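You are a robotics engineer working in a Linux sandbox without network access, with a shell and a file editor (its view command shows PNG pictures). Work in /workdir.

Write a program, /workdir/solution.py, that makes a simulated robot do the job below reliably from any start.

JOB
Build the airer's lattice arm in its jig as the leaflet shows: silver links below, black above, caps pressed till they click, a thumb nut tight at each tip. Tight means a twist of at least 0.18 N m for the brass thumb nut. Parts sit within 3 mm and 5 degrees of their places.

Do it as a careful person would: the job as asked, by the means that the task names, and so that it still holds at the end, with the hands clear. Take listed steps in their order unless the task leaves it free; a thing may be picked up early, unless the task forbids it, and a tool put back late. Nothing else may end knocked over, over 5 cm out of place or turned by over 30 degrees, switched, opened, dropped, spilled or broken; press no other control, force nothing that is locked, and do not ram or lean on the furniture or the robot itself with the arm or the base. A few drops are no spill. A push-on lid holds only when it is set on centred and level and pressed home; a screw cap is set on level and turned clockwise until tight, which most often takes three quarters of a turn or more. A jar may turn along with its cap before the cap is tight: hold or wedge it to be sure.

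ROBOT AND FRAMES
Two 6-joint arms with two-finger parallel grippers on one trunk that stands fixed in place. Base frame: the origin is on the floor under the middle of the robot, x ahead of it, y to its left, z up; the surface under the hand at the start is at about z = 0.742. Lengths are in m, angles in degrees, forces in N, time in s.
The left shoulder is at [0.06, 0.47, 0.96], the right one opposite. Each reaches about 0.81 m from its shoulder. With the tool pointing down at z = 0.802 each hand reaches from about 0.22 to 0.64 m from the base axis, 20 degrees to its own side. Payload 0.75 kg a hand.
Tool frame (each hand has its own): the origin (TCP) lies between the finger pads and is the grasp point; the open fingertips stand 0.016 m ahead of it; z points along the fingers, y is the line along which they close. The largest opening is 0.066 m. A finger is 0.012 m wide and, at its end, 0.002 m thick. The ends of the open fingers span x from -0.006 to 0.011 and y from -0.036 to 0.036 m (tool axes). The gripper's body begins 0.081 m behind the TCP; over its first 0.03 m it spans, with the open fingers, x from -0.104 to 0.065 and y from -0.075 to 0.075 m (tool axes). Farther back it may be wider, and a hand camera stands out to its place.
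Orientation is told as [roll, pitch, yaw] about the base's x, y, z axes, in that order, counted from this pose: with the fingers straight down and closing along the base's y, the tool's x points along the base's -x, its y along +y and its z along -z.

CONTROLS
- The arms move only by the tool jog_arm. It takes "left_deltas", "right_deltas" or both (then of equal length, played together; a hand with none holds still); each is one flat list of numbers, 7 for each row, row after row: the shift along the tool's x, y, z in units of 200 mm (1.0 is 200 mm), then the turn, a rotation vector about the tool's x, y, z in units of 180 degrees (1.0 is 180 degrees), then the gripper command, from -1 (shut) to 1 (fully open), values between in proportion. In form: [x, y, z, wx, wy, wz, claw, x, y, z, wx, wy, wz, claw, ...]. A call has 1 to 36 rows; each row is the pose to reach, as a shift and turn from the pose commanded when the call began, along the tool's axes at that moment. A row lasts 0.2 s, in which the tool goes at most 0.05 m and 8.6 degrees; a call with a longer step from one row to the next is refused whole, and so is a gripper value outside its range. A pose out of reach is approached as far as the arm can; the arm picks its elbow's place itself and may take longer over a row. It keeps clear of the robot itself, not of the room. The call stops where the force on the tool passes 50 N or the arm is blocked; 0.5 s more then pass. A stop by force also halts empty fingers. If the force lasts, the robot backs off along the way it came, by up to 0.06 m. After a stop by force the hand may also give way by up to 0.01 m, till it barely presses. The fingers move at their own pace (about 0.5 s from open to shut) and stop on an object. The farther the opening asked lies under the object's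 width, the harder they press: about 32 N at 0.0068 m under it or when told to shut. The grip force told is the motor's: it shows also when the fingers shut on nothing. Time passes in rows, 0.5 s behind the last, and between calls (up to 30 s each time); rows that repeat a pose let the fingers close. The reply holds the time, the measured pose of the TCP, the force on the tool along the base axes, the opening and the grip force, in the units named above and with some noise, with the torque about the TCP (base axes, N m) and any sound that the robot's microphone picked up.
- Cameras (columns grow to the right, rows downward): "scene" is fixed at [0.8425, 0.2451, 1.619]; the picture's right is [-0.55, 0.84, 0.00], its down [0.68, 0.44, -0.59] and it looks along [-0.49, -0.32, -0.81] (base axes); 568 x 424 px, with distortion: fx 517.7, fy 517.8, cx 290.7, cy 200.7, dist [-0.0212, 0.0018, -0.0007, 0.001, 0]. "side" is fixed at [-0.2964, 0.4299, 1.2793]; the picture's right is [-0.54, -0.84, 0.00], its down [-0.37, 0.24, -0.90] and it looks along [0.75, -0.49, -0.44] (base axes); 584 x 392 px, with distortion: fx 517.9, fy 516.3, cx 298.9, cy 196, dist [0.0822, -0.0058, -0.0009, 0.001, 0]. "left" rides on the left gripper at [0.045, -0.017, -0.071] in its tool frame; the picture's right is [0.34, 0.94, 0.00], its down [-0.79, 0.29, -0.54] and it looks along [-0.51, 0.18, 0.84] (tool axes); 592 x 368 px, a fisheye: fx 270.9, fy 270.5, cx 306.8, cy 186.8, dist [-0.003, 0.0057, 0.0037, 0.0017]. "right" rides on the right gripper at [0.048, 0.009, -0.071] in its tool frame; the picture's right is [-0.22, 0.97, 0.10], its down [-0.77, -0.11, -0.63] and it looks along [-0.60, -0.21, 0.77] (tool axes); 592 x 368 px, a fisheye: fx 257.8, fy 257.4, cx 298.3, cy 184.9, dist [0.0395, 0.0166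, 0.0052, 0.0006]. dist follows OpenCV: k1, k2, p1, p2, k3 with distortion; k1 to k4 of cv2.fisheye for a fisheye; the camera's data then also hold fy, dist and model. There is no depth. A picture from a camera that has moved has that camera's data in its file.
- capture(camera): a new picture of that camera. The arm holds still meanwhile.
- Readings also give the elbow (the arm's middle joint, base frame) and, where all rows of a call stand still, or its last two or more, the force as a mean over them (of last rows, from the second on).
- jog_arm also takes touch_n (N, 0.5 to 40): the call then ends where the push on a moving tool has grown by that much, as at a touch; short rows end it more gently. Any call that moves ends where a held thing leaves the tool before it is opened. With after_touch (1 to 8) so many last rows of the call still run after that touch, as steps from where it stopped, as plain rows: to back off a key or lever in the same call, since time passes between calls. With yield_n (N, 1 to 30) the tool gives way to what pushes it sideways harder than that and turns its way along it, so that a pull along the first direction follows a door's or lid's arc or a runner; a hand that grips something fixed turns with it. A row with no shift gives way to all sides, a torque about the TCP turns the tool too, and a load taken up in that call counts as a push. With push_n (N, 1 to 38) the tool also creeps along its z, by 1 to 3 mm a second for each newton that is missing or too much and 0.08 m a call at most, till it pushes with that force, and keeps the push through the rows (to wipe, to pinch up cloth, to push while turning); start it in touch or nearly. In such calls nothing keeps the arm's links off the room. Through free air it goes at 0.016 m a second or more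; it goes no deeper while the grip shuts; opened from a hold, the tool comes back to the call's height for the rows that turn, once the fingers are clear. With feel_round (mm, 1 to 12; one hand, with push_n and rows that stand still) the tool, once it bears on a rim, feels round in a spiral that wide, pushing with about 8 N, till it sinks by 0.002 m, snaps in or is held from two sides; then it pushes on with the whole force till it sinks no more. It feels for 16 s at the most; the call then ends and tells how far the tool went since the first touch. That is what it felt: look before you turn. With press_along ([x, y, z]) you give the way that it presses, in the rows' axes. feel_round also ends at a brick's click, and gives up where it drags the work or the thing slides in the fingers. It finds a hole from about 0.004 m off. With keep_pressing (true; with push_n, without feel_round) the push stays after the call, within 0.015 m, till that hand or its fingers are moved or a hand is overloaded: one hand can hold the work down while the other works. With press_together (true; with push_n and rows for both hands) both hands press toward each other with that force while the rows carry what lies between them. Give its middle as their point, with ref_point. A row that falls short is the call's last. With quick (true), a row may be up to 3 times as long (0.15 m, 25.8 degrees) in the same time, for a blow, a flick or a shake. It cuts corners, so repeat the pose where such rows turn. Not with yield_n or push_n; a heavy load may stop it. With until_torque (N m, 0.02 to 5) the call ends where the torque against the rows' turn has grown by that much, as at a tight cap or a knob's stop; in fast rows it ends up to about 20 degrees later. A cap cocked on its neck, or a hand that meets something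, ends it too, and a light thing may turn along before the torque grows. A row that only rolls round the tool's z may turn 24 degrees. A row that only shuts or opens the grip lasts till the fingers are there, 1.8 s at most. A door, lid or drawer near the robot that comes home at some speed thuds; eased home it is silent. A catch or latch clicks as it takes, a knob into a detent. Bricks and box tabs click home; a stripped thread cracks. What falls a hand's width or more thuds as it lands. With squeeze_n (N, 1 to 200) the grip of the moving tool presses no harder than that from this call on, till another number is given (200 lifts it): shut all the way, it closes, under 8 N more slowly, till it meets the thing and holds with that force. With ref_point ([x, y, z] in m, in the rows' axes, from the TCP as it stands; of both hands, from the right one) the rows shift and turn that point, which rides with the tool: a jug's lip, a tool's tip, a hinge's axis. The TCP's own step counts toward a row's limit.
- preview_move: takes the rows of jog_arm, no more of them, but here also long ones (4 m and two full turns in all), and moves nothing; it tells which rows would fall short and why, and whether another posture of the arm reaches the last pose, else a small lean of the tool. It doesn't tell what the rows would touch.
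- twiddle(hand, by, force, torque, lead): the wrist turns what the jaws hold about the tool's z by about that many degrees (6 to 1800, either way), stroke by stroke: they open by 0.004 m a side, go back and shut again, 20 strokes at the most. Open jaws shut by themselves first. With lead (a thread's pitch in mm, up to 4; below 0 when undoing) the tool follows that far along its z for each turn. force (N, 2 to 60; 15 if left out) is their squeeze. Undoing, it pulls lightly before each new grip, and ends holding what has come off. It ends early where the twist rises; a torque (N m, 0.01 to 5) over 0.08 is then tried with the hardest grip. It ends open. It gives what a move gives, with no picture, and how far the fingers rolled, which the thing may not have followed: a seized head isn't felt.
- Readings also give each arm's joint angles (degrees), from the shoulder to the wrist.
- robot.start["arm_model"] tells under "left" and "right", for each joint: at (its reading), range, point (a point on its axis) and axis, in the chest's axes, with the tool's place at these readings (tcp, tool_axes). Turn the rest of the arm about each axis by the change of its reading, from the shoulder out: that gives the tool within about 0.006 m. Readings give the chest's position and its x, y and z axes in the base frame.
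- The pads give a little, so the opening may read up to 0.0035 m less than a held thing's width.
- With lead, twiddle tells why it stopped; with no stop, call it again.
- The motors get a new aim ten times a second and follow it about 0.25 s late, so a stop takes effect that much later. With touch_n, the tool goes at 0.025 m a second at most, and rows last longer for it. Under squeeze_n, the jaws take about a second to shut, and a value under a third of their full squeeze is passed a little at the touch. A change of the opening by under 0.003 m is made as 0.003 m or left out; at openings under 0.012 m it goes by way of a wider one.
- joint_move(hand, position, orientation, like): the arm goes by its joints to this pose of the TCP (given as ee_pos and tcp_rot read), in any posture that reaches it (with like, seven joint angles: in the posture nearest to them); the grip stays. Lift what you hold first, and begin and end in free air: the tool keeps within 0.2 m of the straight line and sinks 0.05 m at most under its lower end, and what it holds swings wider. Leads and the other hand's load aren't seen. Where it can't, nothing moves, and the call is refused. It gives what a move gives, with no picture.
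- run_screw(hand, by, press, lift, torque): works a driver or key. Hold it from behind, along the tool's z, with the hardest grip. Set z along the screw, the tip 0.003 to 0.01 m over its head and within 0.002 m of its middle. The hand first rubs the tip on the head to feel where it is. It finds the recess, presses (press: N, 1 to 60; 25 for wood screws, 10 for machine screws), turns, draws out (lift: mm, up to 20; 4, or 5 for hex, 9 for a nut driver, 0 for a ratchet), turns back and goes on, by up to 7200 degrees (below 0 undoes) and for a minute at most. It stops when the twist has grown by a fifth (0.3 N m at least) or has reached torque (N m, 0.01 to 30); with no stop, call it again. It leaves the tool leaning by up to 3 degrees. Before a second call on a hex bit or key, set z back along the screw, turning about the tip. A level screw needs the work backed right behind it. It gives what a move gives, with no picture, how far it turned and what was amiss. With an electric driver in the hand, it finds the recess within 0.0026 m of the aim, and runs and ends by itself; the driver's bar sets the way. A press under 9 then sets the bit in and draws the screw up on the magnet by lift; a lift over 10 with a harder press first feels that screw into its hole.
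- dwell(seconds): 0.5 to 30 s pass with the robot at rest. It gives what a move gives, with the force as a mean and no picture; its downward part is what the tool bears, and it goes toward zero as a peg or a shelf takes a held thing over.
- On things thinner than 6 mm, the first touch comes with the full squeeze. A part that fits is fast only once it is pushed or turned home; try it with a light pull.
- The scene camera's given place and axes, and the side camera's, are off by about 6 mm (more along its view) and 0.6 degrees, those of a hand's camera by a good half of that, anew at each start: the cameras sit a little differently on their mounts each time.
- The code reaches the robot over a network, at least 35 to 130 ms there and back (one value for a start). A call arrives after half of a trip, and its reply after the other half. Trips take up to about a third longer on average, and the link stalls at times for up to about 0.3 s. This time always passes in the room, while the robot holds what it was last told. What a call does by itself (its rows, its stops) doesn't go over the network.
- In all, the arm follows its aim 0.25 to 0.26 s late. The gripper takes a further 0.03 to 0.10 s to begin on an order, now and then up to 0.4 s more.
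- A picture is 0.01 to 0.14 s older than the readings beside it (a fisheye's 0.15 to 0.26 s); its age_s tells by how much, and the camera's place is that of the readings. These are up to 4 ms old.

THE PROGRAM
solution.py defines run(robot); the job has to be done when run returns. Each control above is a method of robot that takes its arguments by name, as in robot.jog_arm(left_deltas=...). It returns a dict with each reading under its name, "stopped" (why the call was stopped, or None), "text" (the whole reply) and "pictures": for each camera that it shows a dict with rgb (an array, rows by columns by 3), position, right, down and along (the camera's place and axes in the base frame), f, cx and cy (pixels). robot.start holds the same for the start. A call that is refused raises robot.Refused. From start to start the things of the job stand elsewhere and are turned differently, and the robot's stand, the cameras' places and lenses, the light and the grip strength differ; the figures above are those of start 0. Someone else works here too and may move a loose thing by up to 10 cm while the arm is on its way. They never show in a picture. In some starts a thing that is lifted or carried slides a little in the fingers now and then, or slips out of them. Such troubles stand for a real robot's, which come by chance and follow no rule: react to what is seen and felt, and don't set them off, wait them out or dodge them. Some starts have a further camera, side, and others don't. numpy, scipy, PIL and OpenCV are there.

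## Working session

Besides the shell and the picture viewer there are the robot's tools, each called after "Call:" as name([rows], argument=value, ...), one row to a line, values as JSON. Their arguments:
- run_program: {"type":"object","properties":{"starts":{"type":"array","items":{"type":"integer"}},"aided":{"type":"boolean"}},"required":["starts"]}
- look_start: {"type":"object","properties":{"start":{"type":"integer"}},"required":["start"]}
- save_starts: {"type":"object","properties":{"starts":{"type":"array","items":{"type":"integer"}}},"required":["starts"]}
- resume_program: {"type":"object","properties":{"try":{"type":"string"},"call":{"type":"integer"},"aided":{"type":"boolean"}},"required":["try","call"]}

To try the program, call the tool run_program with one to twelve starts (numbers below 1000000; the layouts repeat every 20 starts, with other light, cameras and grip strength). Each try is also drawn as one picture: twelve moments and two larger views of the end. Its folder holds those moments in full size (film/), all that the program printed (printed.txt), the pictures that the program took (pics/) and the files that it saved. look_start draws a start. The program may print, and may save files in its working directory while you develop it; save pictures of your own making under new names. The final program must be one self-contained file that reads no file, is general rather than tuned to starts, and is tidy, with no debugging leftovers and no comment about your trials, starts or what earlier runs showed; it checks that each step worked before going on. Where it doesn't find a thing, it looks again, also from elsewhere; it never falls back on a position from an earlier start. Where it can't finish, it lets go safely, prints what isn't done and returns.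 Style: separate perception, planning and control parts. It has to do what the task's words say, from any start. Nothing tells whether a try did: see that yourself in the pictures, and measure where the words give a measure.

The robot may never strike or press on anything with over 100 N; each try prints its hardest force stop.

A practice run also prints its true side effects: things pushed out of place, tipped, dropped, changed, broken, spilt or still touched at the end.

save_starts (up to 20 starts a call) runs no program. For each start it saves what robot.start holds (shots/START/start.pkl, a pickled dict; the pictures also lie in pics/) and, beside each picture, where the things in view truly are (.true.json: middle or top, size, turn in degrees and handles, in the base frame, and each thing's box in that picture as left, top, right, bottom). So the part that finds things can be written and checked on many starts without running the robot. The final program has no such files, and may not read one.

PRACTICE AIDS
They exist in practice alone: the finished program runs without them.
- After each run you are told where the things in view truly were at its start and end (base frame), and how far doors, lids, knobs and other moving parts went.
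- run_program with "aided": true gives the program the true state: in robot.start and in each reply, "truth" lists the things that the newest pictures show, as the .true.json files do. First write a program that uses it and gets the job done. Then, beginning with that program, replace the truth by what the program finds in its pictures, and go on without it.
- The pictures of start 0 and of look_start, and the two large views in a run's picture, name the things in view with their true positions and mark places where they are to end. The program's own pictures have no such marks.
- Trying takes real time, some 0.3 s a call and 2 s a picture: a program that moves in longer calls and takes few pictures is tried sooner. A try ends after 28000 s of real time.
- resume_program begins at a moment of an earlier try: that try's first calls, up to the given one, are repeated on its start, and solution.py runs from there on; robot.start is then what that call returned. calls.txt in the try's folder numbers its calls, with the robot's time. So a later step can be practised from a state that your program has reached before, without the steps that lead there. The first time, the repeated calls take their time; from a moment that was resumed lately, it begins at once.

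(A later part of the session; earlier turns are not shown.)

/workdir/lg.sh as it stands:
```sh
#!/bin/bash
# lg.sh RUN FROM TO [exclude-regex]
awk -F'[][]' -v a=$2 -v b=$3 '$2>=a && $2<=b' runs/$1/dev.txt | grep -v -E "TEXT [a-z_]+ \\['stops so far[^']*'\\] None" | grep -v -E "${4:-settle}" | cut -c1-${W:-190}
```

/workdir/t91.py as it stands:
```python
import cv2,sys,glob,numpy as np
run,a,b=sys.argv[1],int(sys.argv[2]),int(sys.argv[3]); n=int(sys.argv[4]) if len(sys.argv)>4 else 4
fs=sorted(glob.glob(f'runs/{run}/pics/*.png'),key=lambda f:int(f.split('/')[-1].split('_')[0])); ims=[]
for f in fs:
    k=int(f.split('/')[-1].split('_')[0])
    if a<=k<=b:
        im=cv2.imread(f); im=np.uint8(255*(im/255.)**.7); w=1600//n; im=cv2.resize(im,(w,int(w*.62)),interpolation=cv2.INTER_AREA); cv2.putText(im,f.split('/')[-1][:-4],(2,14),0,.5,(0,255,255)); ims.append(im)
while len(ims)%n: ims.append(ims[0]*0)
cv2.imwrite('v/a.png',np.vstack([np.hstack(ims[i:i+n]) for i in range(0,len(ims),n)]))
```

View /workdir/v/b.png

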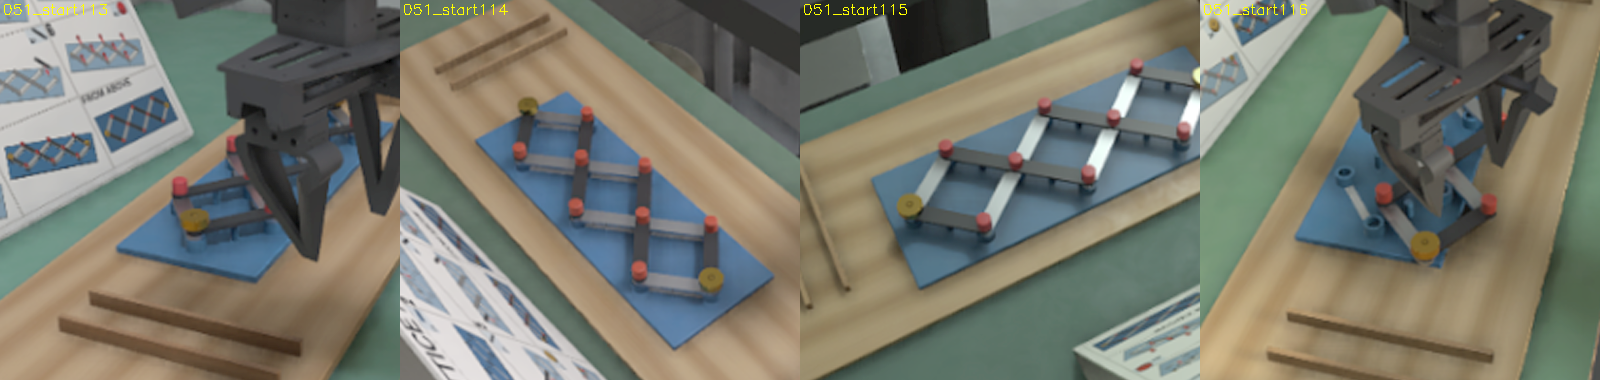

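View /workdir/v/a.png

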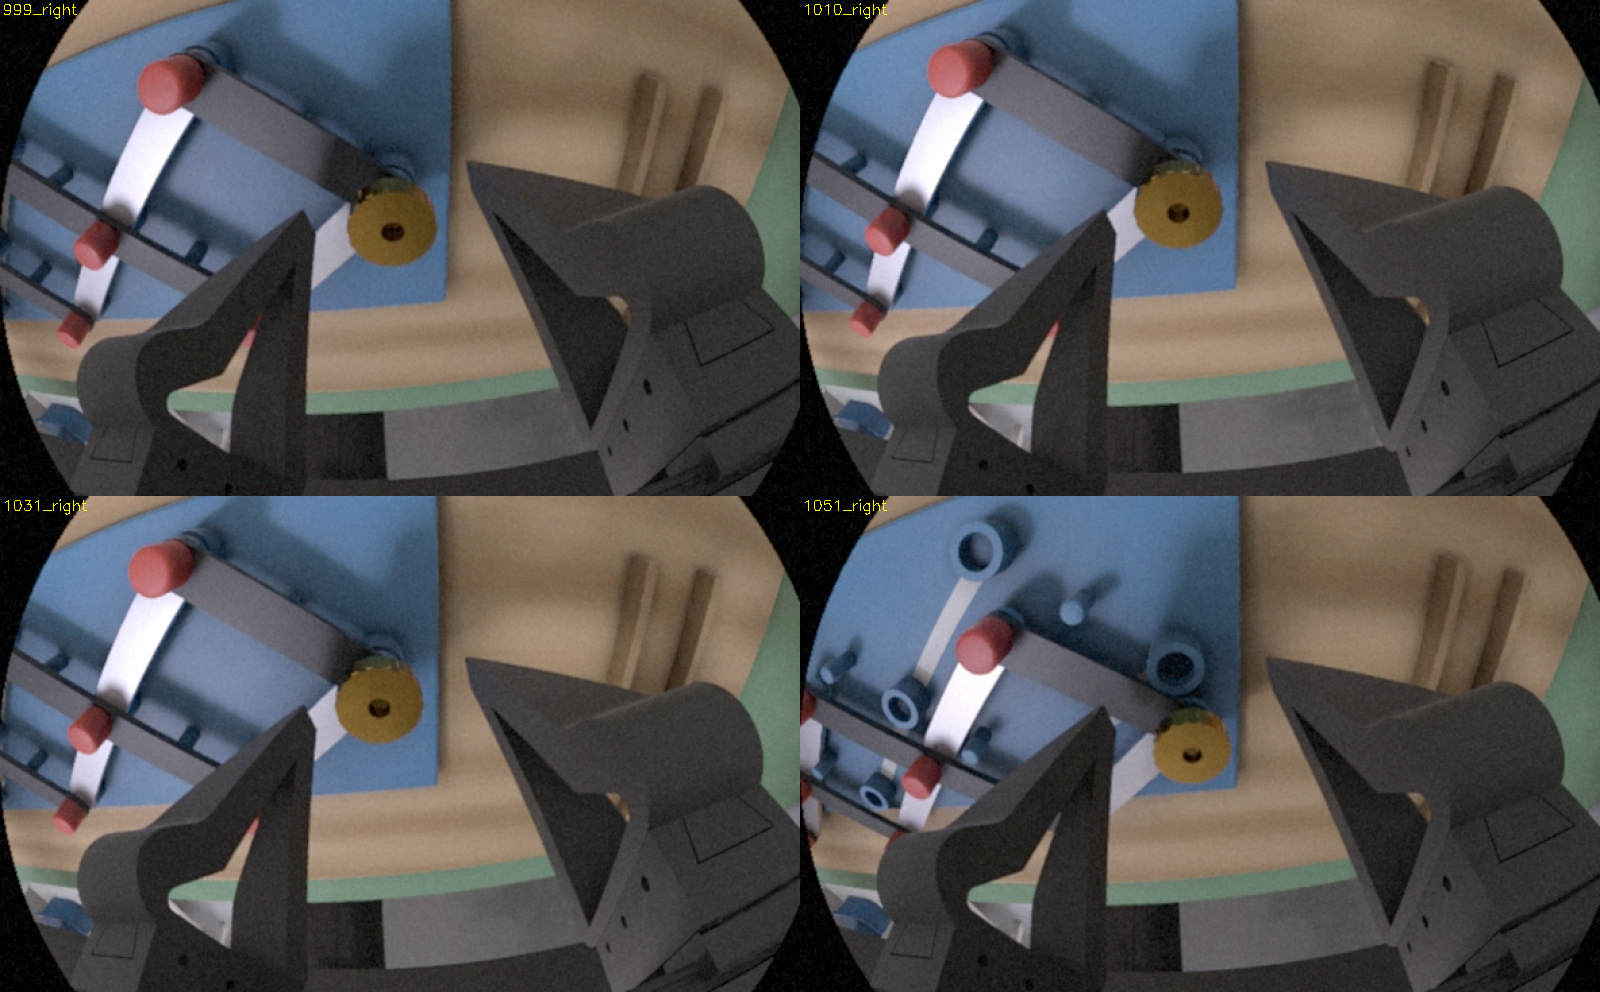

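Call:
run_program(starts=[116])

```text
start 116: the program ran to its end; ended at 1749 s after 1261 calls; force stops 0; side effects: none; picture: runs/052_start116/film.png
truly, at the start (base frame, m): long silver link middle [0.438, 0.397, 0.762], turned 84.0 degrees; long silver link middle [0.392, 0.391, 0.762], turned 94.0 degrees; short silver link middle [0.326, 0.396, 0.763], turned 101.0 degrees; short silver link middle [0.291, 0.388, 0.763], turned 96.0 degrees; long black link middle [0.495, -0.204, 0.757], turned 84.0 degrees; long black link middle [0.442, -0.208, 0.757], turned 92.0 degrees; short black link middle [0.397, -0.217, 0.757], turned -82.0 degrees; short black link middle [0.35, -0.221, 0.757], turned -84.0 degrees; red pivot cap middle [0.263, 0.06, 0.737], turned -71.0 degrees; red pivot cap middle [0.257, 0.112, 0.737], turned -128.0 degrees; red pivot cap middle [0.302, 0.052, 0.748], turned -154.0 degrees; red pivot cap middle [0.305, -0.031, 0.748], turned 163.0 degrees; red pivot cap middle [0.286, 0.218, 0.748], turned 103.0 degrees; red pivot cap middle [0.298, 0.11, 0.748], turned -86.0 degrees; brass thumb nut middle [0.273, 0.291, 0.748], turned -49.0 degrees; red pivot cap middle [0.33, 0.045, 0.748], turned 31.0 degrees
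truly, at the end (base frame, m): long silver link middle [0.445, 0.038, 0.769], turned 136.0 degrees; long silver link middle [0.434, 0.154, 0.769], turned 136.0 degrees; short silver link middle [0.45, 0.243, 0.77], turned -45.0 degrees; short silver link middle [0.43, -0.052, 0.77], turned 135.0 degrees; long black link middle [0.434, 0.154, 0.769], turned 56.0 degrees; long black link middle [0.445, 0.038, 0.769], turned 56.0 degrees; short black link middle [0.478, -0.047, 0.769], turned -125.0 degrees; short black link middle [0.401, 0.238, 0.769], turned 54.0 degrees; red pivot cap middle [0.488, 0.101, 0.778], turned -148.0 degrees; red pivot cap middle [0.379, 0.207, 0.778], turned 124.0 degrees; red pivot cap middle [0.391, 0.091, 0.778], turned 128.0 degrees; red pivot cap middle [0.403, -0.025, 0.778], turned 166.0 degrees; red pivot cap middle [0.477, 0.216, 0.778], turned -153.0 degrees; red pivot cap middle [0.434, 0.154, 0.778], turned -158.0 degrees; brass thumb nut middle [0.423, 0.27, 0.777], turned -35.0 degrees; red pivot cap middle [0.445, 0.038, 0.778], turned -32.0 degrees
840 a thumb nut is on its stud but not tight
The lattice arm is built: 8 links seated, 8 caps clicked, 2 thumb nuts tight.
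```

```bash
cd /workdir && cp final_v10.py solution.py; grep -n "PLAN brass" runs/052_start116/dev.txt; W=200 ./lg.sh 052_start116 780 1261 'look|sink' | head -330
```

```text
[780]   settle [-1.12 -1.27 -0.68] [-0.51  0.59 -0.65]
[781]   settle [ 0.66  0.74 -0.65] [ 0.01  0.12 -0.66]
[782]   settle [ 0.41  0.44 -0.65] [-0.06  0.19 -0.66]
[782]   settle [ 0.41  0.44 -2.65] [-0.06  0.19 -0.66]
[783]   settle [ 0.04  0.03 -1.01] [-0.15  0.26 -0.36]
[793] left 1.5 entry 10.7
[793]   press -2 [0. 0. 0.] [-5.4 -6.   7.2] [0. 0.]
[794]   press 2 [0.12 0.09 0.06] [-4.2 -5.8  5.8] [0. 0.]
[795]   press 6 [0.56 0.63 0.28] [-4.1 -5.   9.6] [0. 0.]
[796] TEXT jog_arm ['heard: snap'] None
[796]   press 10 [0.74 0.73 1.4 ] [ 1.9  3.2 15.4] [0.25 0.53]
[800] SNAP 16
[800] === PLAN thumb nut  left 0.2 lean 0 [ 3.5  0.  19.1] True (-144.5 210.9 -7.0 y-45.0 t0.0) (0.9 174.4 22.0 y-30.0 t0.0)
[804] confirm thumb nut 48 0.98 [ 0.74  0.73 -0.18] [-0.26  0.28  0.  ] [-0. -0.  0.] 1.0
[806]   settle [ 1.26 -2.32  1.85] [-0.48 -0.34  0.19]
[807]   settle [ 0.33  0.37 -1.96] [ 0.27  0.07 -0.12]
[808] confirm thumb nut 48 0.94 [ 0.37 -0.11 -0.12] [0.16 0.19 0.  ] [-0. -0.  0.] 1.0
[809]   settle [ 1.57 -0.88 -1.14] [-0.05 -0.37  0.18]
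[810]   settle [0.79 0.26 0.66] [ 0.4  -0.    0.23]
[811]   settle [-0.45  0.62 -1.43] [0.38 0.47 0.02]
[812]   settle [ 0.02 -0.2   0.1 ] [ 0.15  0.38 -0.09]
[813] shut 23.5 25.1 [-0.06 -0.63  0.43]
[815] track 30 0.83 [-0.08  0.02  0.  ] | slid 29 0.83 [-0.01 -0.04 -0.08] [ 0.   -0.36 -0.  ] 
[819] track 32 0.89 [-0.03  0.02  0.  ] | slid 31 0.86 [-0.22 -0.02  0.26] [ 0.   -1.01  0.  ] 
[819]   settle [ 2.89  0.47 -2.41] [ 0.16 -0.47  0.1 ]
[820]   settle [ 1.8  -0.2   0.27] [-0.08 -0.26  0.39]
[821]   settle [-0.28 -0.41  0.32] [-0.1   0.24  0.81]
[821]   settle [-0.28 -0.41 -1.68] [-0.1   0.24  0.81]
[822]   settle [-0.21 -0.06 -0.98] [-0.02  0.2   0.33]
[832] left 8.2 entry 13.5
[836] NUT (1.1 174.5 26.3 y0.0 t0.0) (0.9 174.4 22.0 y-30.0 t0.0) 6 0.12
[840] !!! TROUBLE a thumb nut is on its stud but not tight
[846] GONE thumb nut (5.7 170.6 27.8 y124.5 t0.6) False
[846] follow thumb nut NutShape (-38.0 244.0 -6.4 y0.0 t0.0) 0.38
[853] identify thumb nut [(45, 0.36, '(-41.7 243.6 -1.4 y6.9 t19.9)'), (81, 0.81, '(-34.5 236.9 5.6 y-147.3 t89.2)'), (48, 0.36, '(-38.9 242.7 11.3 y32.7 t180.0)')]
[853]   colour 0.98 (-34.5 236.9 5.6 y-147.3 t89.2) NutShape
[853] === PLAN thumb nut  left 12.9 lean 79 [-10.49   1.11  11.61] False (-34.5 236.9 5.6 y-147.3 t89.2) (-121.8 -80.9 -0.3 y24.9 t29.2)
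[855] confirm thumb nut 24 0.83 [ 0.08  0.21 -0.05] [-0.04  0.53 -0.  ] [ 0.    0.   -0.53] 1.0
[857]   settle [ 0.9  -0.18  0.72] [-0.   -0.12  0.07]
[858] confirm thumb nut 24 0.65 [ 0.08 -0.41 -0.07] [ 0.03  0.02 -0.  ] [-0.   -0.   -0.57] 1.0
[859]   settle [ 0.92 -0.77 -1.88] [-0.1  -0.13 -0.24]
[860]   settle [-0.53  0.46 -0.57] [ 0.24  0.38 -0.17]
[861]   settle [-0.19  0.41  0.32] [0.26 0.44 0.05]
[862] shut 22.2 25.1 [-0.08  0.43  0.33]
[864] track 16 0.57 [ 0.2  -0.01  0.  ] | slid 24 0.77 [ 0.11 -0.02  1.04] [ 0.    6.72 -0.01] SLID
[868] track 24 0.77 [-0.04  0.06  0.01] | slid 25 0.83 [-0.04  0.01 -0.04] [ 0.   -0.27 -0.01] 
[868]   settle [ 0.38  0.36 -4.54] [0.14 0.02 0.15]
[868]   settle [ 0.38  0.36 -6.54] [0.14 0.02 0.15]
[869]   settle [-0.02 -0.51 -1.72] [-0.16  0.21  0.34]
[877] left 3.4 entry 4.0
[878] TEXT jog_arm ['the left wrist leant on something, up to 6 N'] None
[879] TEXT jog_arm ['the left wrist leant on something, up to 4 N'] None
[880] TEXT jog_arm ['the left wrist leant on something, up to 4 N'] None
[889] identify thumb nut [(99, 0.74, '(-119.9 -81.5 -6.2 y-7.3 t6.3)'), (101, 0.77, '(-120.1 -81.3 -6.1 y-4.8 t5.5)'), (97, 0.75, '(-120.1 -80.5 -6.2 y-4.8 t0.0)')]
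[889]   colour 1.0 (-120.1 -80.5 -6.2 y-4.8 t0.0) NutShape
[889] === PLAN thumb nut  left 0.2 lean 0 [ 3.5  0.  19.1] True (-120.1 -80.5 -6.2 y-64.8 t0.0) (0.9 174.4 22.0 y-30.0 t0.0)
[893] confirm thumb nut 49 0.98 [0.06 0.03 0.1 ] [ 0.19 -0.1   0.  ] [-0. -0.  0.] 1.0
[895]   settle [-0.13  0.78  0.5 ] [ 0.18 -0.03  0.16]
[896] confirm thumb nut 51 0.98 [-0.09  0.04  0.33] [ 0.49 -0.22  0.  ] [-0. -0.  0.] 1.0
[897]   settle [ 0.14  0.14 -2.62] [ 0.21 -0.04  0.1 ]
[898]   settle [ 0.84 -1.44  2.25] [-0.24 -0.25  0.09]
[899]   settle [ 0.41 -0.85  1.98] [-0.08 -0.17  0.09]
[900]   settle [ 0.41 -0.85  1.98] [-0.08 -0.17  0.09]
[901]   settle [ 0.41 -0.85  1.98] [-0.08 -0.17  0.09]
[902]   settle [ 0.41 -0.85  1.98] [-0.08 -0.17  0.09]
[903]   settle [ 0.37 -0.79  1.5 ] [-0.11 -0.18  0.09]
[904]   settle [-0.05 -0.25  0.72] [-0.06 -0.15  0.08]
[905]   settle [0.05 0.07 0.02] [ 0.01 -0.13  0.09]
[906] shut 23.1 25.1 [ 0.2  -0.59 -0.21]
[908] track 29 0.83 [ 0.06 -0.04  0.  ] | slid 28 0.82 [ 0.3  -0.02 -0.33] [ 0.   0.2 -0. ] 
[912] track 31 0.91 [ 0.01  0.16 -0.  ] | slid 30 0.86 [-0.46 -0.04  0.62] [ 0.   -1.02  0.  ] 
[912]   settle [ 1.53 -0.76 -1.46] [-0.06 -0.35  0.37]
[913]   settle [ 2.09 -0.9   1.33] [-0.14 -0.49  0.68]
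[914]   settle [-1.46  0.7  -0.75] [0.47 0.55 0.71]
[915]   settle [-0.65  0.84 -1.04] [0.45 0.36 0.33]
[916]   settle [0.86 0.14 1.24] [ 0.21 -0.09  0.6 ]
[917]   settle [-0.18  0.2  -0.34] [0.26 0.2  0.61]
[917]   settle [-0.18  0.2  -2.34] [0.26 0.2  0.61]
[918]   settle [ 0.34  0.03 -1.01] [0.25 0.09 0.58]
[923] left 13.3 entry 13.5
[925] track 28 0.8 [ 0.04  0.06 -0.  ] | slid 30 0.88 [-0.12 -0.01  0.25] [ 0.    0.77 -0.  ] 
[925]   settle [ 0.   -0.55 -1.8 ] [-0.04  0.19  0.05]
[925]   settle [ 0.   -0.55 -3.8 ] [-0.04  0.19  0.05]
[926]   settle [0.94 0.23 0.2 ] [-0.07 -0.07 -1.62]
[927]   settle [-0.14  0.28 -0.16] [-0.05  0.15 -1.72]
[932] left 12.9 entry 13.5
[934] track 28 0.8 [ 0.01  0.01 -0.  ] | slid 30 0.88 [ 0.14  0.01 -0.15] [ 0.    1.27 -0.  ] 
[934]   settle [-2.46  2.22 -3.92] [0.23 0.38 0.21]
[935]   settle [ 0.54  0.35 -0.31] [-0.3  -0.51  1.11]
[935]   settle [ 0.54  0.35 -2.31] [-0.3  -0.51  1.11]
[936]   settle [ 2.06 -0.76  2.21] [-0.67 -1.03  1.11]
[937]   settle [-0.88  0.27  0.45] [-0.32 -0.25  1.12]
[938]   settle [-0.56  0.19  0.58] [-0.42 -0.28 -0.34]
[939]   settle [ 0.08 -0.22  0.51] [-0.49 -0.39 -1.  ]
[947] left 6.1 entry 13.5
[951] NUT (1.1 174.8 28.5 y-0.0 t0.1) (0.9 174.4 22.0 y-30.0 t0.0) 49 0.94
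[951]   settle [-0.65  2.1   2.99] [-1.27 -1.37 -0.01]
[952]   settle [ 0.12 -0.56 -0.18] [-0.78  0.06  0.18]
[953]   settle [ 0.65 -0.21 -0.14] [-0.66 -0.05 -0.29]
[954]   settle [-0.21  0.57 -0.37] [-0.49  0.21 -0.62]
[955]   settle [-0.17  0.56  0.68] [-0.47  0.16 -0.79]
[956]   settle [ 0.2  -0.06 -0.93] [-0.59  0.05 -1.29]
[957]   settle [1.39 0.06 0.25] [-0.64 -0.18 -1.21]
[958]   settle [ 0.14  0.81 -0.01] [-0.42  0.12 -0.86]
[959]   settle [-0.51 -0.29  0.13] [-0.67  0.27 -0.6 ]
[961]   wind 80 -0.02 0.28 [-9.   4.2  5. ] 23.8
[962]   wind 160 0.07 0.42 [-6.3  3.9  3.1] 23.8
[963]   wind 240 -0.04 0.22 [ 6.9 -3.9 -2.5] 23.8
[964]   wind 320 -0.03 0.34 [ 6.  -1.8 -2.2] 23.8
[964] TURNED 999 8.7
[967] NUT (0.8 174.5 27.8 y-0.0 t0.0) (0.9 174.4 22.0 y-30.0 t0.0) 48 0.89
[967]   settle [1.19 1.19 0.49] [-0.62  0.06  0.  ]
[968]   settle [ 0.2  -0.11  0.45] [-0.54  0.07 -0.31]
[970]   wind 80 -0.03 0.13 [-5.8  3.   1.9] 24.0
[971]   wind 160 0.09 0.45 [-7.   4.5  2.2] 24.0
[972]   wind 240 -0.03 0.25 [ 7.6 -2.8  0.3] 24.0
[973]   wind 320 0.09 0.86 [ 6.6 -3.6 -0.1] 24.0
[973] TURNED 999 8.1
[976] NUT (0.9 174.6 27.3 y-0.0 t0.1) (0.9 174.4 22.0 y-30.0 t0.0) 47 0.89
[976]   settle [2.56 1.61 0.6 ] [-0.37 -0.14  0.  ]
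[977]   settle [ 0.09  1.34 -0.37] [-0.02  0.2   0.32]
[978]   settle [-0.11  0.44  0.7 ] [-0.22  0.22  0.88]
[980]   wind 80 0.02 -0.19 [-6.9  3.3  3.4] 23.8
[981]   wind 160 0.1 0.46 [-5.3  3.9  3.1] 23.8
[982]   wind 240 0.01 0.51 [ 5.1 -2.1 -1.8] 23.8
[983]   wind 320 -0.01 0.2 [ 5.4 -3.1 -2.2] 23.8
[983] TURNED 999 7.4
[986] NUT (1.3 174.8 26.2 y0.0 t0.1) (0.9 174.4 22.0 y-30.0 t0.0) 49 0.91
[986]   settle [1.57 0.69 1.12] [-0.38  0.17  0.  ]
[987]   settle [1.22 0.05 0.66] [-0.44  0.19 -0.21]
[988]   settle [1.12 0.06 0.48] [-0.43  0.21 -0.21]
[989]   settle [0.1  0.8  0.52] [-0.27  0.45 -0.2 ]
[990]   settle [-0.48 -0.08  0.6 ] [-0.48  0.66  0.08]
[992]   wind 80 0.0 0.04 [-6.8  1.3  4.1] 23.5
[993]   wind 160 0.03 0.27 [-7.5  4.4  3.1] 23.3
[994]   wind 240 0.04 0.7 [ 2.8 -1.  -3. ] 23.3
[995]   wind 320 0.06 0.49 [ 4.5 -2.8 -4.7] 23.3
[995] TURNED 999 5.8
[998] NUT (1.3 174.8 25.3 y0.0 t0.2) (0.9 174.4 22.0 y-30.0 t0.0) 48 0.91
[998]   settle [1.26 1.2  0.53] [-0.51  0.4   0.  ]
[999]   settle [ 0.49 -0.08  0.02] [-0.4   0.35 -0.24]
[1001]   wind 14 0.03 0.61 [-3.4  2.5  2.3] 22.9
[1002]   wind 28 0.11 0.38 [-8.6  4.2  4.1] 22.9
[1003]   wind 42 0.03 0.11 [-5.8  3.   3.4] 22.9
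[1004]   wind 56 0.06 0.29 [-7.9  3.9  4.2] 22.9
[1005]   wind 70 0.01 0.48 [-7.4  3.2  0.1] 22.9
[1006]   wind 84 0.01 -0.05 [-5.6  2.3  4.2] 22.4
[1007]   wind 98 0.08 0.32 [-6.8  4.4  1.7] 22.4
[1008]   wind 112 0.04 0.51 [-7.9  4.6  2.4] 22.4
[1009]   wind 126 -0.01 0.02 [-6.3  5.   3.2] 22.4
[1010]   wind 140 0.06 0.6 [-8.1  4.2  3.5] 22.4
[1011]   wind 154 0.06 0.71 [-1.7  1.7  1.8] 22.4
[1012]   wind 168 0.09 0.66 [0.5 1.2 1.1] 22.4
[1013]   wind 182 0.05 0.48 [-2.8  1.9  0.8] 22.4
[1014]   wind 196 0.13 0.85 [-3.4  2.4  1.4] 22.4
[1015]   wind 210 -0.04 -0.01 [ 6.4 -4.  -0.5] 22.4
[1016]   wind 224 0.09 0.58 [-6.   4.3  0.2] 22.4
[1017]   wind 238 0.03 0.73 [ 5.3 -1.8 -0.3] 22.4
[1018]   wind 252 0.01 0.48 [ 5.9 -3.2  0.7] 22.4
[1019]   wind 266 -0.01 0.46 [ 6.6 -2.6  0.1] 22.4
[1020]   wind 280 0.11 0.59 [-2.8  2.7  1.6] 22.4
[1021]   wind 294 -0.02 0.09 [ 5.8 -3.4 -0.9] 22.4
[1022]   wind 308 0.08 0.54 [ 2.2 -2.1 -0.2] 22.4
[1022] TURNED 999 5.9
[1025] NUT (1.4 174.7 24.4 y0.0 t0.2) (0.9 174.4 22.0 y-30.0 t0.0) 47 0.87
[1025]   settle [ 1.73  0.85 -0.42] [-0.68  0.19  0.  ]
[1026]   settle [ 0.52  0.22 -0.23] [-0.48  0.25 -0.32]
[1027]   settle [ 0.52  0.23 -0.31] [-0.48  0.26 -0.32]
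[1028]   settle [ 0.52  0.23 -0.31] [-0.48  0.26 -0.32]
[1029]   settle [ 0.52  0.23 -0.31] [-0.48  0.26 -0.32]
[1031]   wind 14 0.0 0.35 [-0.7  0.2  1.2] 23.1
[1032]   wind 28 0.0 0.66 [-2.   0.3  0.6] 23.1
[1033]   wind 42 0.02 0.38 [-4.9  2.7  3.1] 23.1
[1034]   wind 56 0.02 0.36 [-5.5  2.7  3.2] 23.1
[1035]   wind 70 0.04 0.28 [-6.2  2.   2.7] 23.1
[1036]   wind 84 0.02 0.49 [-8.8  3.4  3.1] 23.1
[1037]   wind 98 -0.05 0.29 [-5.2  2.2  3.9] 23.1
[1038]   wind 112 -0.01 0.52 [-9.   3.6  4. ] 23.1
[1039]   wind 126 0.02 0.5 [-8.6  3.  -0.1] 23.1
[1040]   wind 140 0.06 0.73 [-7.9  5.4  5. ] 22.9
[1041]   wind 154 -0.01 -0.01 [-7.7  3.9  5.5] 22.9
[1042]   wind 168 0.13 0.93 [-8.5  3.9  4.1] 22.9
[1043]   wind 182 0.03 0.49 [-5.8  3.6  4.1] 22.4
[1044]   wind 196 0.09 0.38 [-4.9  2.9  2.7] 22.4
[1045]   wind 210 0.11 0.37 [-3.7  3.2  5.5] 22.4
[1046]   wind 224 0.09 0.69 [ 5.4 -2.5 -3. ] 22.4
[1047]   wind 238 -0.03 0.29 [2.1 0.6 8.1] 22.4
[1048]   wind 252 0.0 0.17 [ 7.5 -2.6 -3. ] 22.4
[1049]   wind 266 0.07 0.51 [-2.6  2.3  1.1] 22.4
[1050]   wind 280 0.0 0.24 [ 5.1 -0.6 -3.2] 22.4
[1051]   wind 294 0.13 0.66 [1.9 1.4 2. ] 22.4
[1052]   wind 308 0.08 0.42 [ 5.8 -0.9 -2. ] 22.4
[1052] TURNED 999 5.2
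[1055] NUT (0.8 174.4 23.5 y0.0 t0.2) (0.9 174.4 22.0 y-30.0 t0.0) 45 0.85
[1055]   settle [ 2.27  3.52 -0.35] [-0.44 -0.24  0.  ]
[1056]   settle [ 0.51  1.07 -0.  ] [-0.24 -0.31  0.29]
[1057]   settle [-0.57 -0.44 -0.12] [-0.48 -0.15  0.37]
[1058]   settle [-0.3   0.09 -0.12] [-0.34 -0.21  0.3 ]
[1060]   wind 14 0.36 1.76 [-5.8  4.4  3.4] 23.3
[1060] TURNED 14 5.1
[1063] NUT (1.4 175.1 23.2 y0.0 t0.1) (0.9 174.4 22.0 y-30.0 t0.0) 45 0.85
[1063]   settle [-1.12  0.22  0.33] [-0.37 -0.41 -0.  ]
[1064]   settle [-1.19  0.24  0.34] [-0.37 -0.42 -0.56]
[1065]   settle [-1.19  0.24  0.34] [-0.37 -0.42 -0.56]
[1066]   settle [ 0.97 -0.15  0.23] [-0.44 -0.97  0.33]
[1067]   settle [0.34 0.33 0.26] [-0.35 -0.81  0.64]
[1069]   wind 5 0.25 1.18 [-2.3  1.2 -0.8] 22.2
[1070]   wind 10 0.4 1.55 [ 3.6 -1.8  4.5] 22.2
[1070] TURNED 10 4.0
[1074] SNAP 17
[1074] === PLAN thumb nut  right 0.8 lean 0 [ 3.5  0.  19.1] True (-133.5 -214.1 -6.9 y45.0 t0.0) (0.7 -175.3 22.0 y30.0 t0.0)
[1078] confirm thumb nut 49 0.98 [ 0.51 -1.82 -0.48] [-0.45 -0.48  0.  ] [ 0. -0. -0.] 1.0
[1080]   settle [0.99 0.73 1.09] [ 0.13 -0.3  -0.24]
[1081]   settle [ 0.2  -0.06 -1.13] [-0.13 -0.06 -0.03]
[1082] confirm thumb nut 50 0.98 [ 0.26  0.17 -0.13] [-0.04 -0.05  0.  ] [ 0. -0. -0.] 1.0
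[1083]   settle [ 0.16  0.67 -2.09] [ 0.09 -0.14 -0.14]
[1084]   settle [0.48 1.04 1.04] [ 0.18 -0.22 -0.13]
[1085]   settle [1.41 1.25 0.54] [ 0.22 -0.45 -0.17]
[1086]   settle [-1.42 -1.68 -2.31] [-0.56  0.29 -0.25]
[1087]   settle [-1.1  -1.1  -0.96] [-0.42  0.16  0.06]
[1088]   settle [-0.71 -0.93 -0.41] [-0.36  0.09  0.05]
[1089]   settle [ 1.11  0.82 -0.23] [ 0.15 -0.39  0.03]
[1090]   settle [ 1.12  0.9  -0.23] [ 0.16 -0.39  0.03]
[1091]   settle [ 1.12  0.9  -0.23] [ 0.16 -0.39  0.03]
[1092]   settle [-0.82 -0.85 -0.19] [-0.43  0.17  0.06]
[1093]   settle [-0.74 -0.95 -0.19] [-0.43  0.17 -0.05]
[1094]   settle [-0.15  0.19  0.03] [-0.14  0.09 -0.03]
[1095] shut 23.5 25.1 [-0.05  0.16  0.04]
[1097] track 31 0.89 [-0.54  0.06  0.  ] | slid 29 0.83 [ 0.2   0.03 -1.05] [ 0.   -0.19 -0.  ] 
[1101] track 28 0.8 [-0.05 -0.09  0.  ] | slid 30 0.83 [-0.52  0.05  0.58] [ 0.   0.6 -0. ] 
[1101]   settle [-2.03 -3.74 -7.26] [-0.66  0.73  0.13]
[1102]   settle [ 1.02 -0.19  0.74] [ 0.39 -0.25  0.1 ]
[1103]   settle [0.78 0.98 0.78] [ 0.7  -0.26 -0.03]
[1104]   settle [-0.87 -0.3   0.5 ] [0.36 0.2  0.52]
[1105]   settle [-0.62  0.02  0.42] [0.45 0.13 0.87]
[1105]   settle [-0.62  0.02 -1.58] [0.45 0.13 0.87]
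[1106]   settle [0.65 0.49 1.61] [ 0.8  -0.28  2.39]
[1107]   settle [0.65 0.51 1.33] [ 0.85 -0.36  2.45]
[1108]   settle [0.36 0.52 0.73] [ 0.83 -0.33  2.45]
[1109]   settle [0.39 0.49 0.74] [ 0.83 -0.33  3.15]
[1110]   settle [0.4  0.48 0.22] [ 0.81 -0.32  3.46]
[1111]   settle [0.7  0.72 0.03] [ 0.87 -0.38  4.21]
[1112]   settle [-0.11 -0.15  0.63] [ 0.63 -0.08  4.2 ]
[1123] left 5.7 entry 13.4
[1127] NUT (0.5 -175.9 28.9 y0.0 t0.1) (0.7 -175.3 22.0 y30.0 t0.0) 48 0.92
[1127]   settle [-5.91 -2.64  2.58] [0.18 0.08 0.  ]
[1128]   settle [-1.22 -0.62 -2.03] [ 0.04 -0.35 -0.08]
[1129]   settle [-0.13 -0.   -1.11] [ 0.11 -0.51 -0.43]
[1130]   settle [-0.12 -0.12 -1.21] [ 0.07 -0.53 -0.52]
[1131]   settle [-0.12 -0.12 -1.21] [ 0.07 -0.53 -0.52]
[1132]   settle [-0.2  -0.1  -1.22] [ 0.07 -0.52 -0.51]
[1133]   settle [-0.38 -0.23 -1.12] [ 0.04 -0.46 -0.52]
[1134]   settle [-0.38 -0.23 -1.12] [ 0.04 -0.46 -0.52]
[1135]   settle [-0.28 -0.55 -1.14] [-0.01 -0.46 -0.37]
[1136]   settle [0.05 0.1  0.72] [ 0.15 -0.6   0.58]
[1138]   wind 80 0.03 0.35 [-6.2 -7.1  1.8] 23.5
[1139]   wind 160 0.04 0.5 [-0.7 -0.2  1.3] 23.5
[1140]   wind 240 0.03 0.46 [ 6.8  8.2 -3.3] 23.3
[1141]   wind 320 0.08 0.64 [10.1 10.4 -3.9] 23.3
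[1141] TURNED 999 8.0
[1144] NUT (0.6 -176.2 28.0 y-0.0 t0.1) (0.7 -175.3 22.0 y30.0 t0.0) 49 0.91
[1144]   settle [-0.03  2.56  0.84] [ 0.57 -0.59 -0.  ]
[1145]   settle [-0.16  0.54 -0.07] [ 0.05 -0.68  0.09]
[1146]   settle [-0.86 -0.79 -0.41] [-0.28 -0.4  -0.06]
[1147]   settle [-0.95 -0.73 -0.42] [-0.29 -0.38  0.2 ]
[1148]   settle [0.75 1.08 1.55] [ 0.03 -0.75  0.21]
[1149]   settle [ 0.16  0.38 -0.13] [-0.1 -0.6 -0.5]
[1151]   wind 80 0.07 0.28 [-9.2 -8.5  2.2] 23.8
[1152]   wind 160 0.04 0.69 [1.1 2.4 2.2] 23.8
[1153]   wind 240 0.02 0.42 [ 5.7  6.8 -0.6] 23.8
[1154]   wind 320 0.06 0.73 [10.2 11.1 -0.5] 23.8
[1154] TURNED 999 8.8
[1157] NUT (0.7 -176.0 26.6 y-0.0 t0.0) (0.7 -175.3 22.0 y30.0 t0.0) 48 0.92
[1157]   settle [-1.    2.36 -2.13] [ 0.06 -0.55  0.  ]
[1158]   settle [-1.22 -0.42 -2.29] [-0.23 -0.14  0.09]
[1159]   settle [-1.25 -0.36 -1.09] [-0.38 -0.09  0.38]
[1160]   settle [-1.16 -0.    0.3 ] [-0.2  -0.09 -0.41]
[1161]   settle [ 0.46  1.07 -0.22] [ 0.12 -0.58 -0.41]
[1162]   settle [-0.11  0.8  -0.05] [ 0.07 -0.39 -1.12]
[1163]   settle [ 0.31 -0.16 -0.28] [-0.19 -0.53 -1.12]
[1165]   wind 80 0.05 0.59 [-5.1 -4.8  2.4] 24.0
[1166]   wind 160 0.06 0.42 [-4.  -3.5  2.2] 24.0
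[1167]   wind 240 0.04 0.39 [ 6.3  6.9 -2.6] 24.0
[1168]   wind 320 0.01 0.55 [ 9.7  9.8 -3.1] 24.0
[1168] TURNED 999 7.0
[1171] NUT (0.9 -175.7 25.8 y-0.0 t0.1) (0.7 -175.3 22.0 y30.0 t0.0) 48 0.91
[1171]   settle [-1.04  2.01 -1.07] [-0.05 -0.6   0.  ]
[1172]   settle [0.15 0.06 0.7 ] [-0.24 -0.47 -0.23]
[1174]   wind 80 0.04 0.74 [-3.6 -4.6  2.3] 23.8
[1175]   wind 160 0.03 0.52 [-9.1 -8.1  1.7] 23.8
[1176]   wind 240 0.03 0.64 [ 6.6  8.4 -4. ] 23.8
[1177]   wind 320 0.0 0.57 [ 2.8  2.9 -3.2] 23.8
[1177] TURNED 999 4.2
[1180] NUT (0.9 -176.0 25.0 y0.0 t0.1) (0.7 -175.3 22.0 y30.0 t0.0) 45 0.87
[1180]   settle [-0.72  2.48  1.  ] [ 0.02 -0.48  0.  ]
[1181]   settle [-0.74  0.32 -2.18] [-0.6  -0.45 -0.26]
[1182]   settle [-0.79 -0.23 -2.42] [-0.71 -0.42 -0.75]
[1183]   settle [-0.72  0.13 -0.3 ] [-0.58 -0.46 -0.97]
[1184]   settle [-0.15 -0.13 -0.09] [-0.75 -0.68 -0.15]
[1186]   wind 14 0.03 0.36 [ 4.   3.6 -3. ] 23.8
[1187]   wind 28 0.03 0.68 [ 8.6  6.5 -3.3] 23.8
[1188]   wind 42 0.01 0.46 [ 1.5  1.8 -3.5] 23.8
[1189]   wind 56 -0.01 0.23 [-7.9 -8.8  2.7] 23.8
[1190]   wind 70 0.0 0.36 [-1.5 -2.4  2. ] 23.8
[1191]   wind 84 0.01 0.38 [-6.4 -5.9  2.8] 23.8
[1192]   wind 98 0.0 0.31 [-8.9 -8.7  1.9] 23.8
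[1193]   wind 112 0.04 0.64 [-9.8 -8.4  2.8] 23.8
[1194]   wind 126 0.06 0.5 [-6.9 -7.3  2.6] 23.8
[1195]   wind 140 0.04 0.4 [-9.7 -8.9  1.5] 23.8
[1196]   wind 154 0.03 0.29 [-8.6 -7.6  1.8] 23.8
[1197]   wind 168 0.05 0.61 [-8.6 -7.5  3.4] 23.8
[1198]   wind 182 0.05 0.53 [-7.6 -7.8  1.8] 23.8
[1199]   wind 196 0.04 0.58 [-8.8 -8.7  2.4] 23.5
[1200]   wind 210 0.05 0.63 [5.9 5.3 8.3] 23.5
[1201]   wind 224 0.04 0.47 [-6.7 -7.  -0.1] 23.5
[1202]   wind 238 0.06 0.24 [4.2 5.7 5.1] 23.5
[1203]   wind 252 0.06 0.55 [ 9.  10.9 -2.2] 23.5
[1204]   wind 266 0.06 0.57 [ 9.3 10.6 -3. ] 23.5
[1205]   wind 280 0.02 0.56 [ 9.   8.9 -3.2] 23.5
[1206]   wind 294 0.04 0.71 [10.2  9.9 -4. ] 23.5
[1207]   wind 308 0.06 0.58 [-5.1 -3.9 -0.2] 23.5
[1207] TURNED 999 5.6
[1210] NUT (0.8 -176.0 24.4 y0.0 t0.2) (0.7 -175.3 22.0 y30.0 t0.0) 45 0.87
[1210]   settle [-1.14  2.75  1.57] [-0.09 -1.57  0.01]
[1211]   settle [ 0.25  0.3  -0.37] [ 0.46 -0.87 -1.05]
[1213]   wind 14 0.05 0.49 [-7.5 -6.8  1.1] 24.0
[1214]   wind 28 0.03 0.46 [-5.6 -5.6  1.2] 24.0
[1215]   wind 42 0.04 0.51 [-8.  -9.3  1.3] 24.0
[1216]   wind 56 0.04 0.53 [ 6.6  6.  -0.1] 24.0
[1217]   wind 70 0.06 0.51 [ 3.7  3.6 -0.3] 24.0
```

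```bash
cd /workdir && cat > solution.py <<'EOF'
import time, numpy as np
def run(robot):
    def show(tag, r):
        print(tag, [l for l in r["text"].splitlines() if not l.startswith(("left_", "chest"))])
    def shot():
        time.sleep(.3)
        robot.capture(camera="right")
    show("start", robot.start)
    shot(); robot.capture(camera="scene")
    c = 2*.05/.066-1
    show("open", robot.jog_arm(right_deltas=[0,0,0,0,0,0,c]*3)); shot()
    for k in range(8):
        show("roll", robot.jog_arm(right_deltas=[0,0,0,0,0,-20/180,c,0,0,0,0,0,-40/180,c])); shot()
EOF
python t91.py 052_start116 812 853 3
```

```text
(no output)
```

View /workdir/v/a.png

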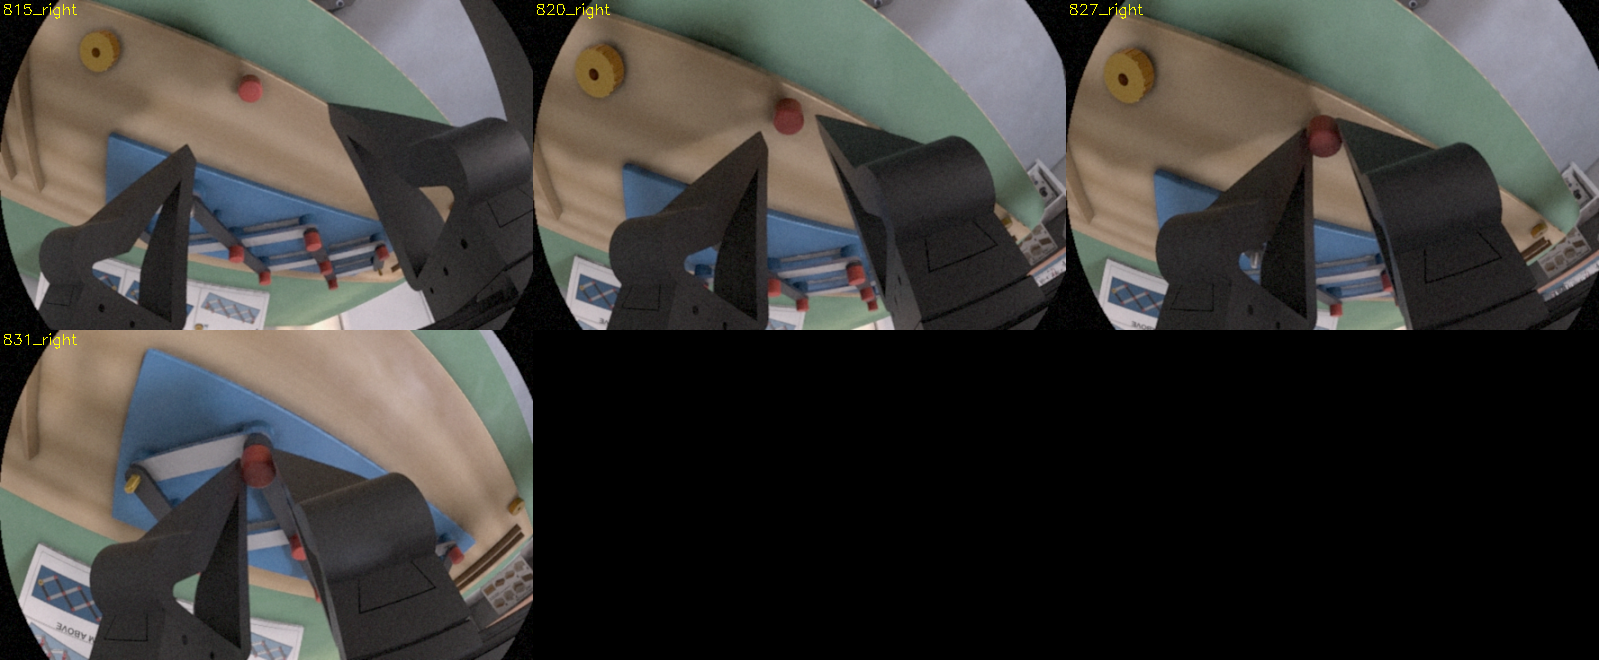

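Call:
resume_program(try="051_start116", call=988)

```text
start 116: the program ran to its end; ended at 1432 s after 20 calls; force stops 0; side effects: the hand isn't clear of lattice nut1; picture: runs/053_start116/film.png
truly, at the start (base frame, m): long silver link middle [0.438, 0.397, 0.762], turned 84.0 degrees; long silver link middle [0.392, 0.391, 0.762], turned 94.0 degrees; short silver link middle [0.326, 0.396, 0.763], turned 101.0 degrees; short silver link middle [0.291, 0.388, 0.763], turned 96.0 degrees; long black link middle [0.495, -0.204, 0.757], turned 84.0 degrees; long black link middle [0.442, -0.208, 0.757], turned 92.0 degrees; short black link middle [0.397, -0.217, 0.757], turned -82.0 degrees; short black link middle [0.35, -0.221, 0.757], turned -84.0 degrees; red pivot cap middle [0.263, 0.06, 0.737], turned -71.0 degrees; red pivot cap middle [0.257, 0.112, 0.737], turned -128.0 degrees; red pivot cap middle [0.302, 0.052, 0.748], turned -154.0 degrees; red pivot cap middle [0.305, -0.031, 0.748], turned 163.0 degrees; red pivot cap middle [0.286, 0.218, 0.748], turned 103.0 degrees; red pivot cap middle [0.298, 0.11, 0.748], turned -86.0 degrees; brass thumb nut middle [0.273, 0.291, 0.748], turned -49.0 degrees; red pivot cap middle [0.33, 0.045, 0.748], turned 31.0 degrees
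truly, at the end (base frame, m): long silver link middle [0.417, 0.034, 0.762], turned 137.0 degrees; long silver link middle [0.401, 0.151, 0.762], turned 136.0 degrees; short silver link middle [0.415, 0.242, 0.763], turned -44.0 degrees; short silver link middle [0.407, -0.058, 0.763], turned 139.0 degrees; long black link middle [0.401, 0.151, 0.762], turned 58.0 degrees; long black link middle [0.417, 0.033, 0.762], turned 60.0 degrees; short black link middle [0.453, -0.05, 0.762], turned -120.0 degrees; short black link middle [0.367, 0.236, 0.762], turned 56.0 degrees; red pivot cap middle [0.455, 0.098, 0.771], turned -145.0 degrees; red pivot cap middle [0.346, 0.204, 0.771], turned 121.0 degrees; red pivot cap middle [0.361, 0.086, 0.771], turned 147.0 degrees; red pivot cap middle [0.378, -0.033, 0.771], turned 168.0 degrees; red pivot cap middle [0.442, 0.215, 0.771], turned -154.0 degrees; red pivot cap middle [0.401, 0.151, 0.771], turned -161.0 degrees; brass thumb nut middle [0.388, 0.268, 0.77], turned -156.0 degrees; red pivot cap middle [0.417, 0.034, 0.771], turned -30.0 degrees
t joints allow a turn about the tool's z of: [90.0, -250.0]"]
roll ['time_s: 1424.7', 'right_ee_pos: [0.455, -0.0865, 0.7915]', 'right_tcp_rot: [-2.9, 1.3, 4.6]', 'right_force: [-4.6, -3.9, -0.3]', 'right_moment: [0.04, -0.05, 0.04]', 'right_gripper_width: 0.0504', 'right_finger_force: 0.1', 'right_joint angles: [44.6, 53.8, 0.0, 55.4, -1.4, 73.8, 40.4]', 'right_elbow: [0.2571, -0.2749, 1.0893]', "right joints allow a turn about the tool's z of: [130.0, -210.0]"]
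roll ['time_s: 1426.1', 'right_ee_pos: [0.4551, -0.0864, 0.7915]', 'right_tcp_rot: [-1.3, 2.8, 44.6]', 'right_force: [-0.7, 0.0, 0.4]', 'right_moment: [-0.03, 0.07, -0.01]', 'right_gripper_width: 0.0504', 'right_finger_force: 0.4', 'right_joint angles: [44.6, 53.7, 0.0, 55.4, -1.4, 73.7, 0.4]', 'right_elbow: [0.2571, -0.2749, 1.0893]', "right joints allow a turn about the tool's z of: [170.0, -170.0]"]
roll ['time_s: 1427.5', 'right_ee_pos: [0.4503, -0.0807, 0.7916]', 'right_tcp_rot: [1.0, 2.6, 84.7]', 'right_force: [-5.9, -0.5, -0.7]', 'right_moment: [0.15, -0.15, -0.12]', 'right_gripper_width: 0.0506', 'right_finger_force: 1.2', 'right_joint angles: [45.2, 53.8, 0.0, 55.4, -0.9, 73.6, -39.2]', 'right_elbow: [0.2549, -0.2729, 1.089]', "right joints allow a turn about the tool's z of: [210.0, -130.0]"]
roll ['time_s: 1428.8', 'right_ee_pos: [0.4516, -0.0834, 0.7917]', 'right_tcp_rot: [2.7, 1.5, 124.8]', 'right_force: [0.8, 2.5, 0.5]', 'right_moment: [-0.06, 0.18, -0.07]', 'right_gripper_width: 0.0506', 'right_finger_force: 0.4', 'right_joint angles: [45.0, 53.7, 0.0, 55.4, -1.1, 73.8, -79.5]', 'right_elbow: [0.2561, -0.274, 1.089]', "right joints allow a turn about the tool's z of: [250.0, -90.0]"]
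roll ['time_s: 1430.2', 'right_ee_pos: [0.4541, -0.0851, 0.7916]', 'right_tcp_rot: [3.1, -0.2, 164.9]', 'right_force: [3.2, 2.7, 0.2]', 'right_moment: [-0.08, 0.08, -0.01]', 'right_gripper_width: 0.0504', 'right_finger_force: 0.2', 'right_joint angles: [44.8, 53.7, 0.0, 55.4, -1.4, 73.6, -119.7]', 'right_elbow: [0.2569, -0.275, 1.0891]', "right joints allow a turn about the tool's z of: [290.0, -50.0]"]
roll ['time_s: 1431.6', 'right_ee_pos: [0.4546, -0.0855, 0.7915]', 'right_tcp_rot: [2.3, -2.1, -155.2]', 'right_force: [0.2, 1.2, 0.2]', 'right_moment: [-0.02, 0.04, 0.03]', 'right_gripper_width: 0.0504', 'right_finger_force: 0.0', 'right_joint angles: [44.8, 53.7, 0.0, 55.4, -1.5, 73.6, -159.7]', 'right_elbow: [0.2569, -0.275, 1.0891]', "right joints allow a turn about the tool's z of: [330.0, -10.0]"]
```

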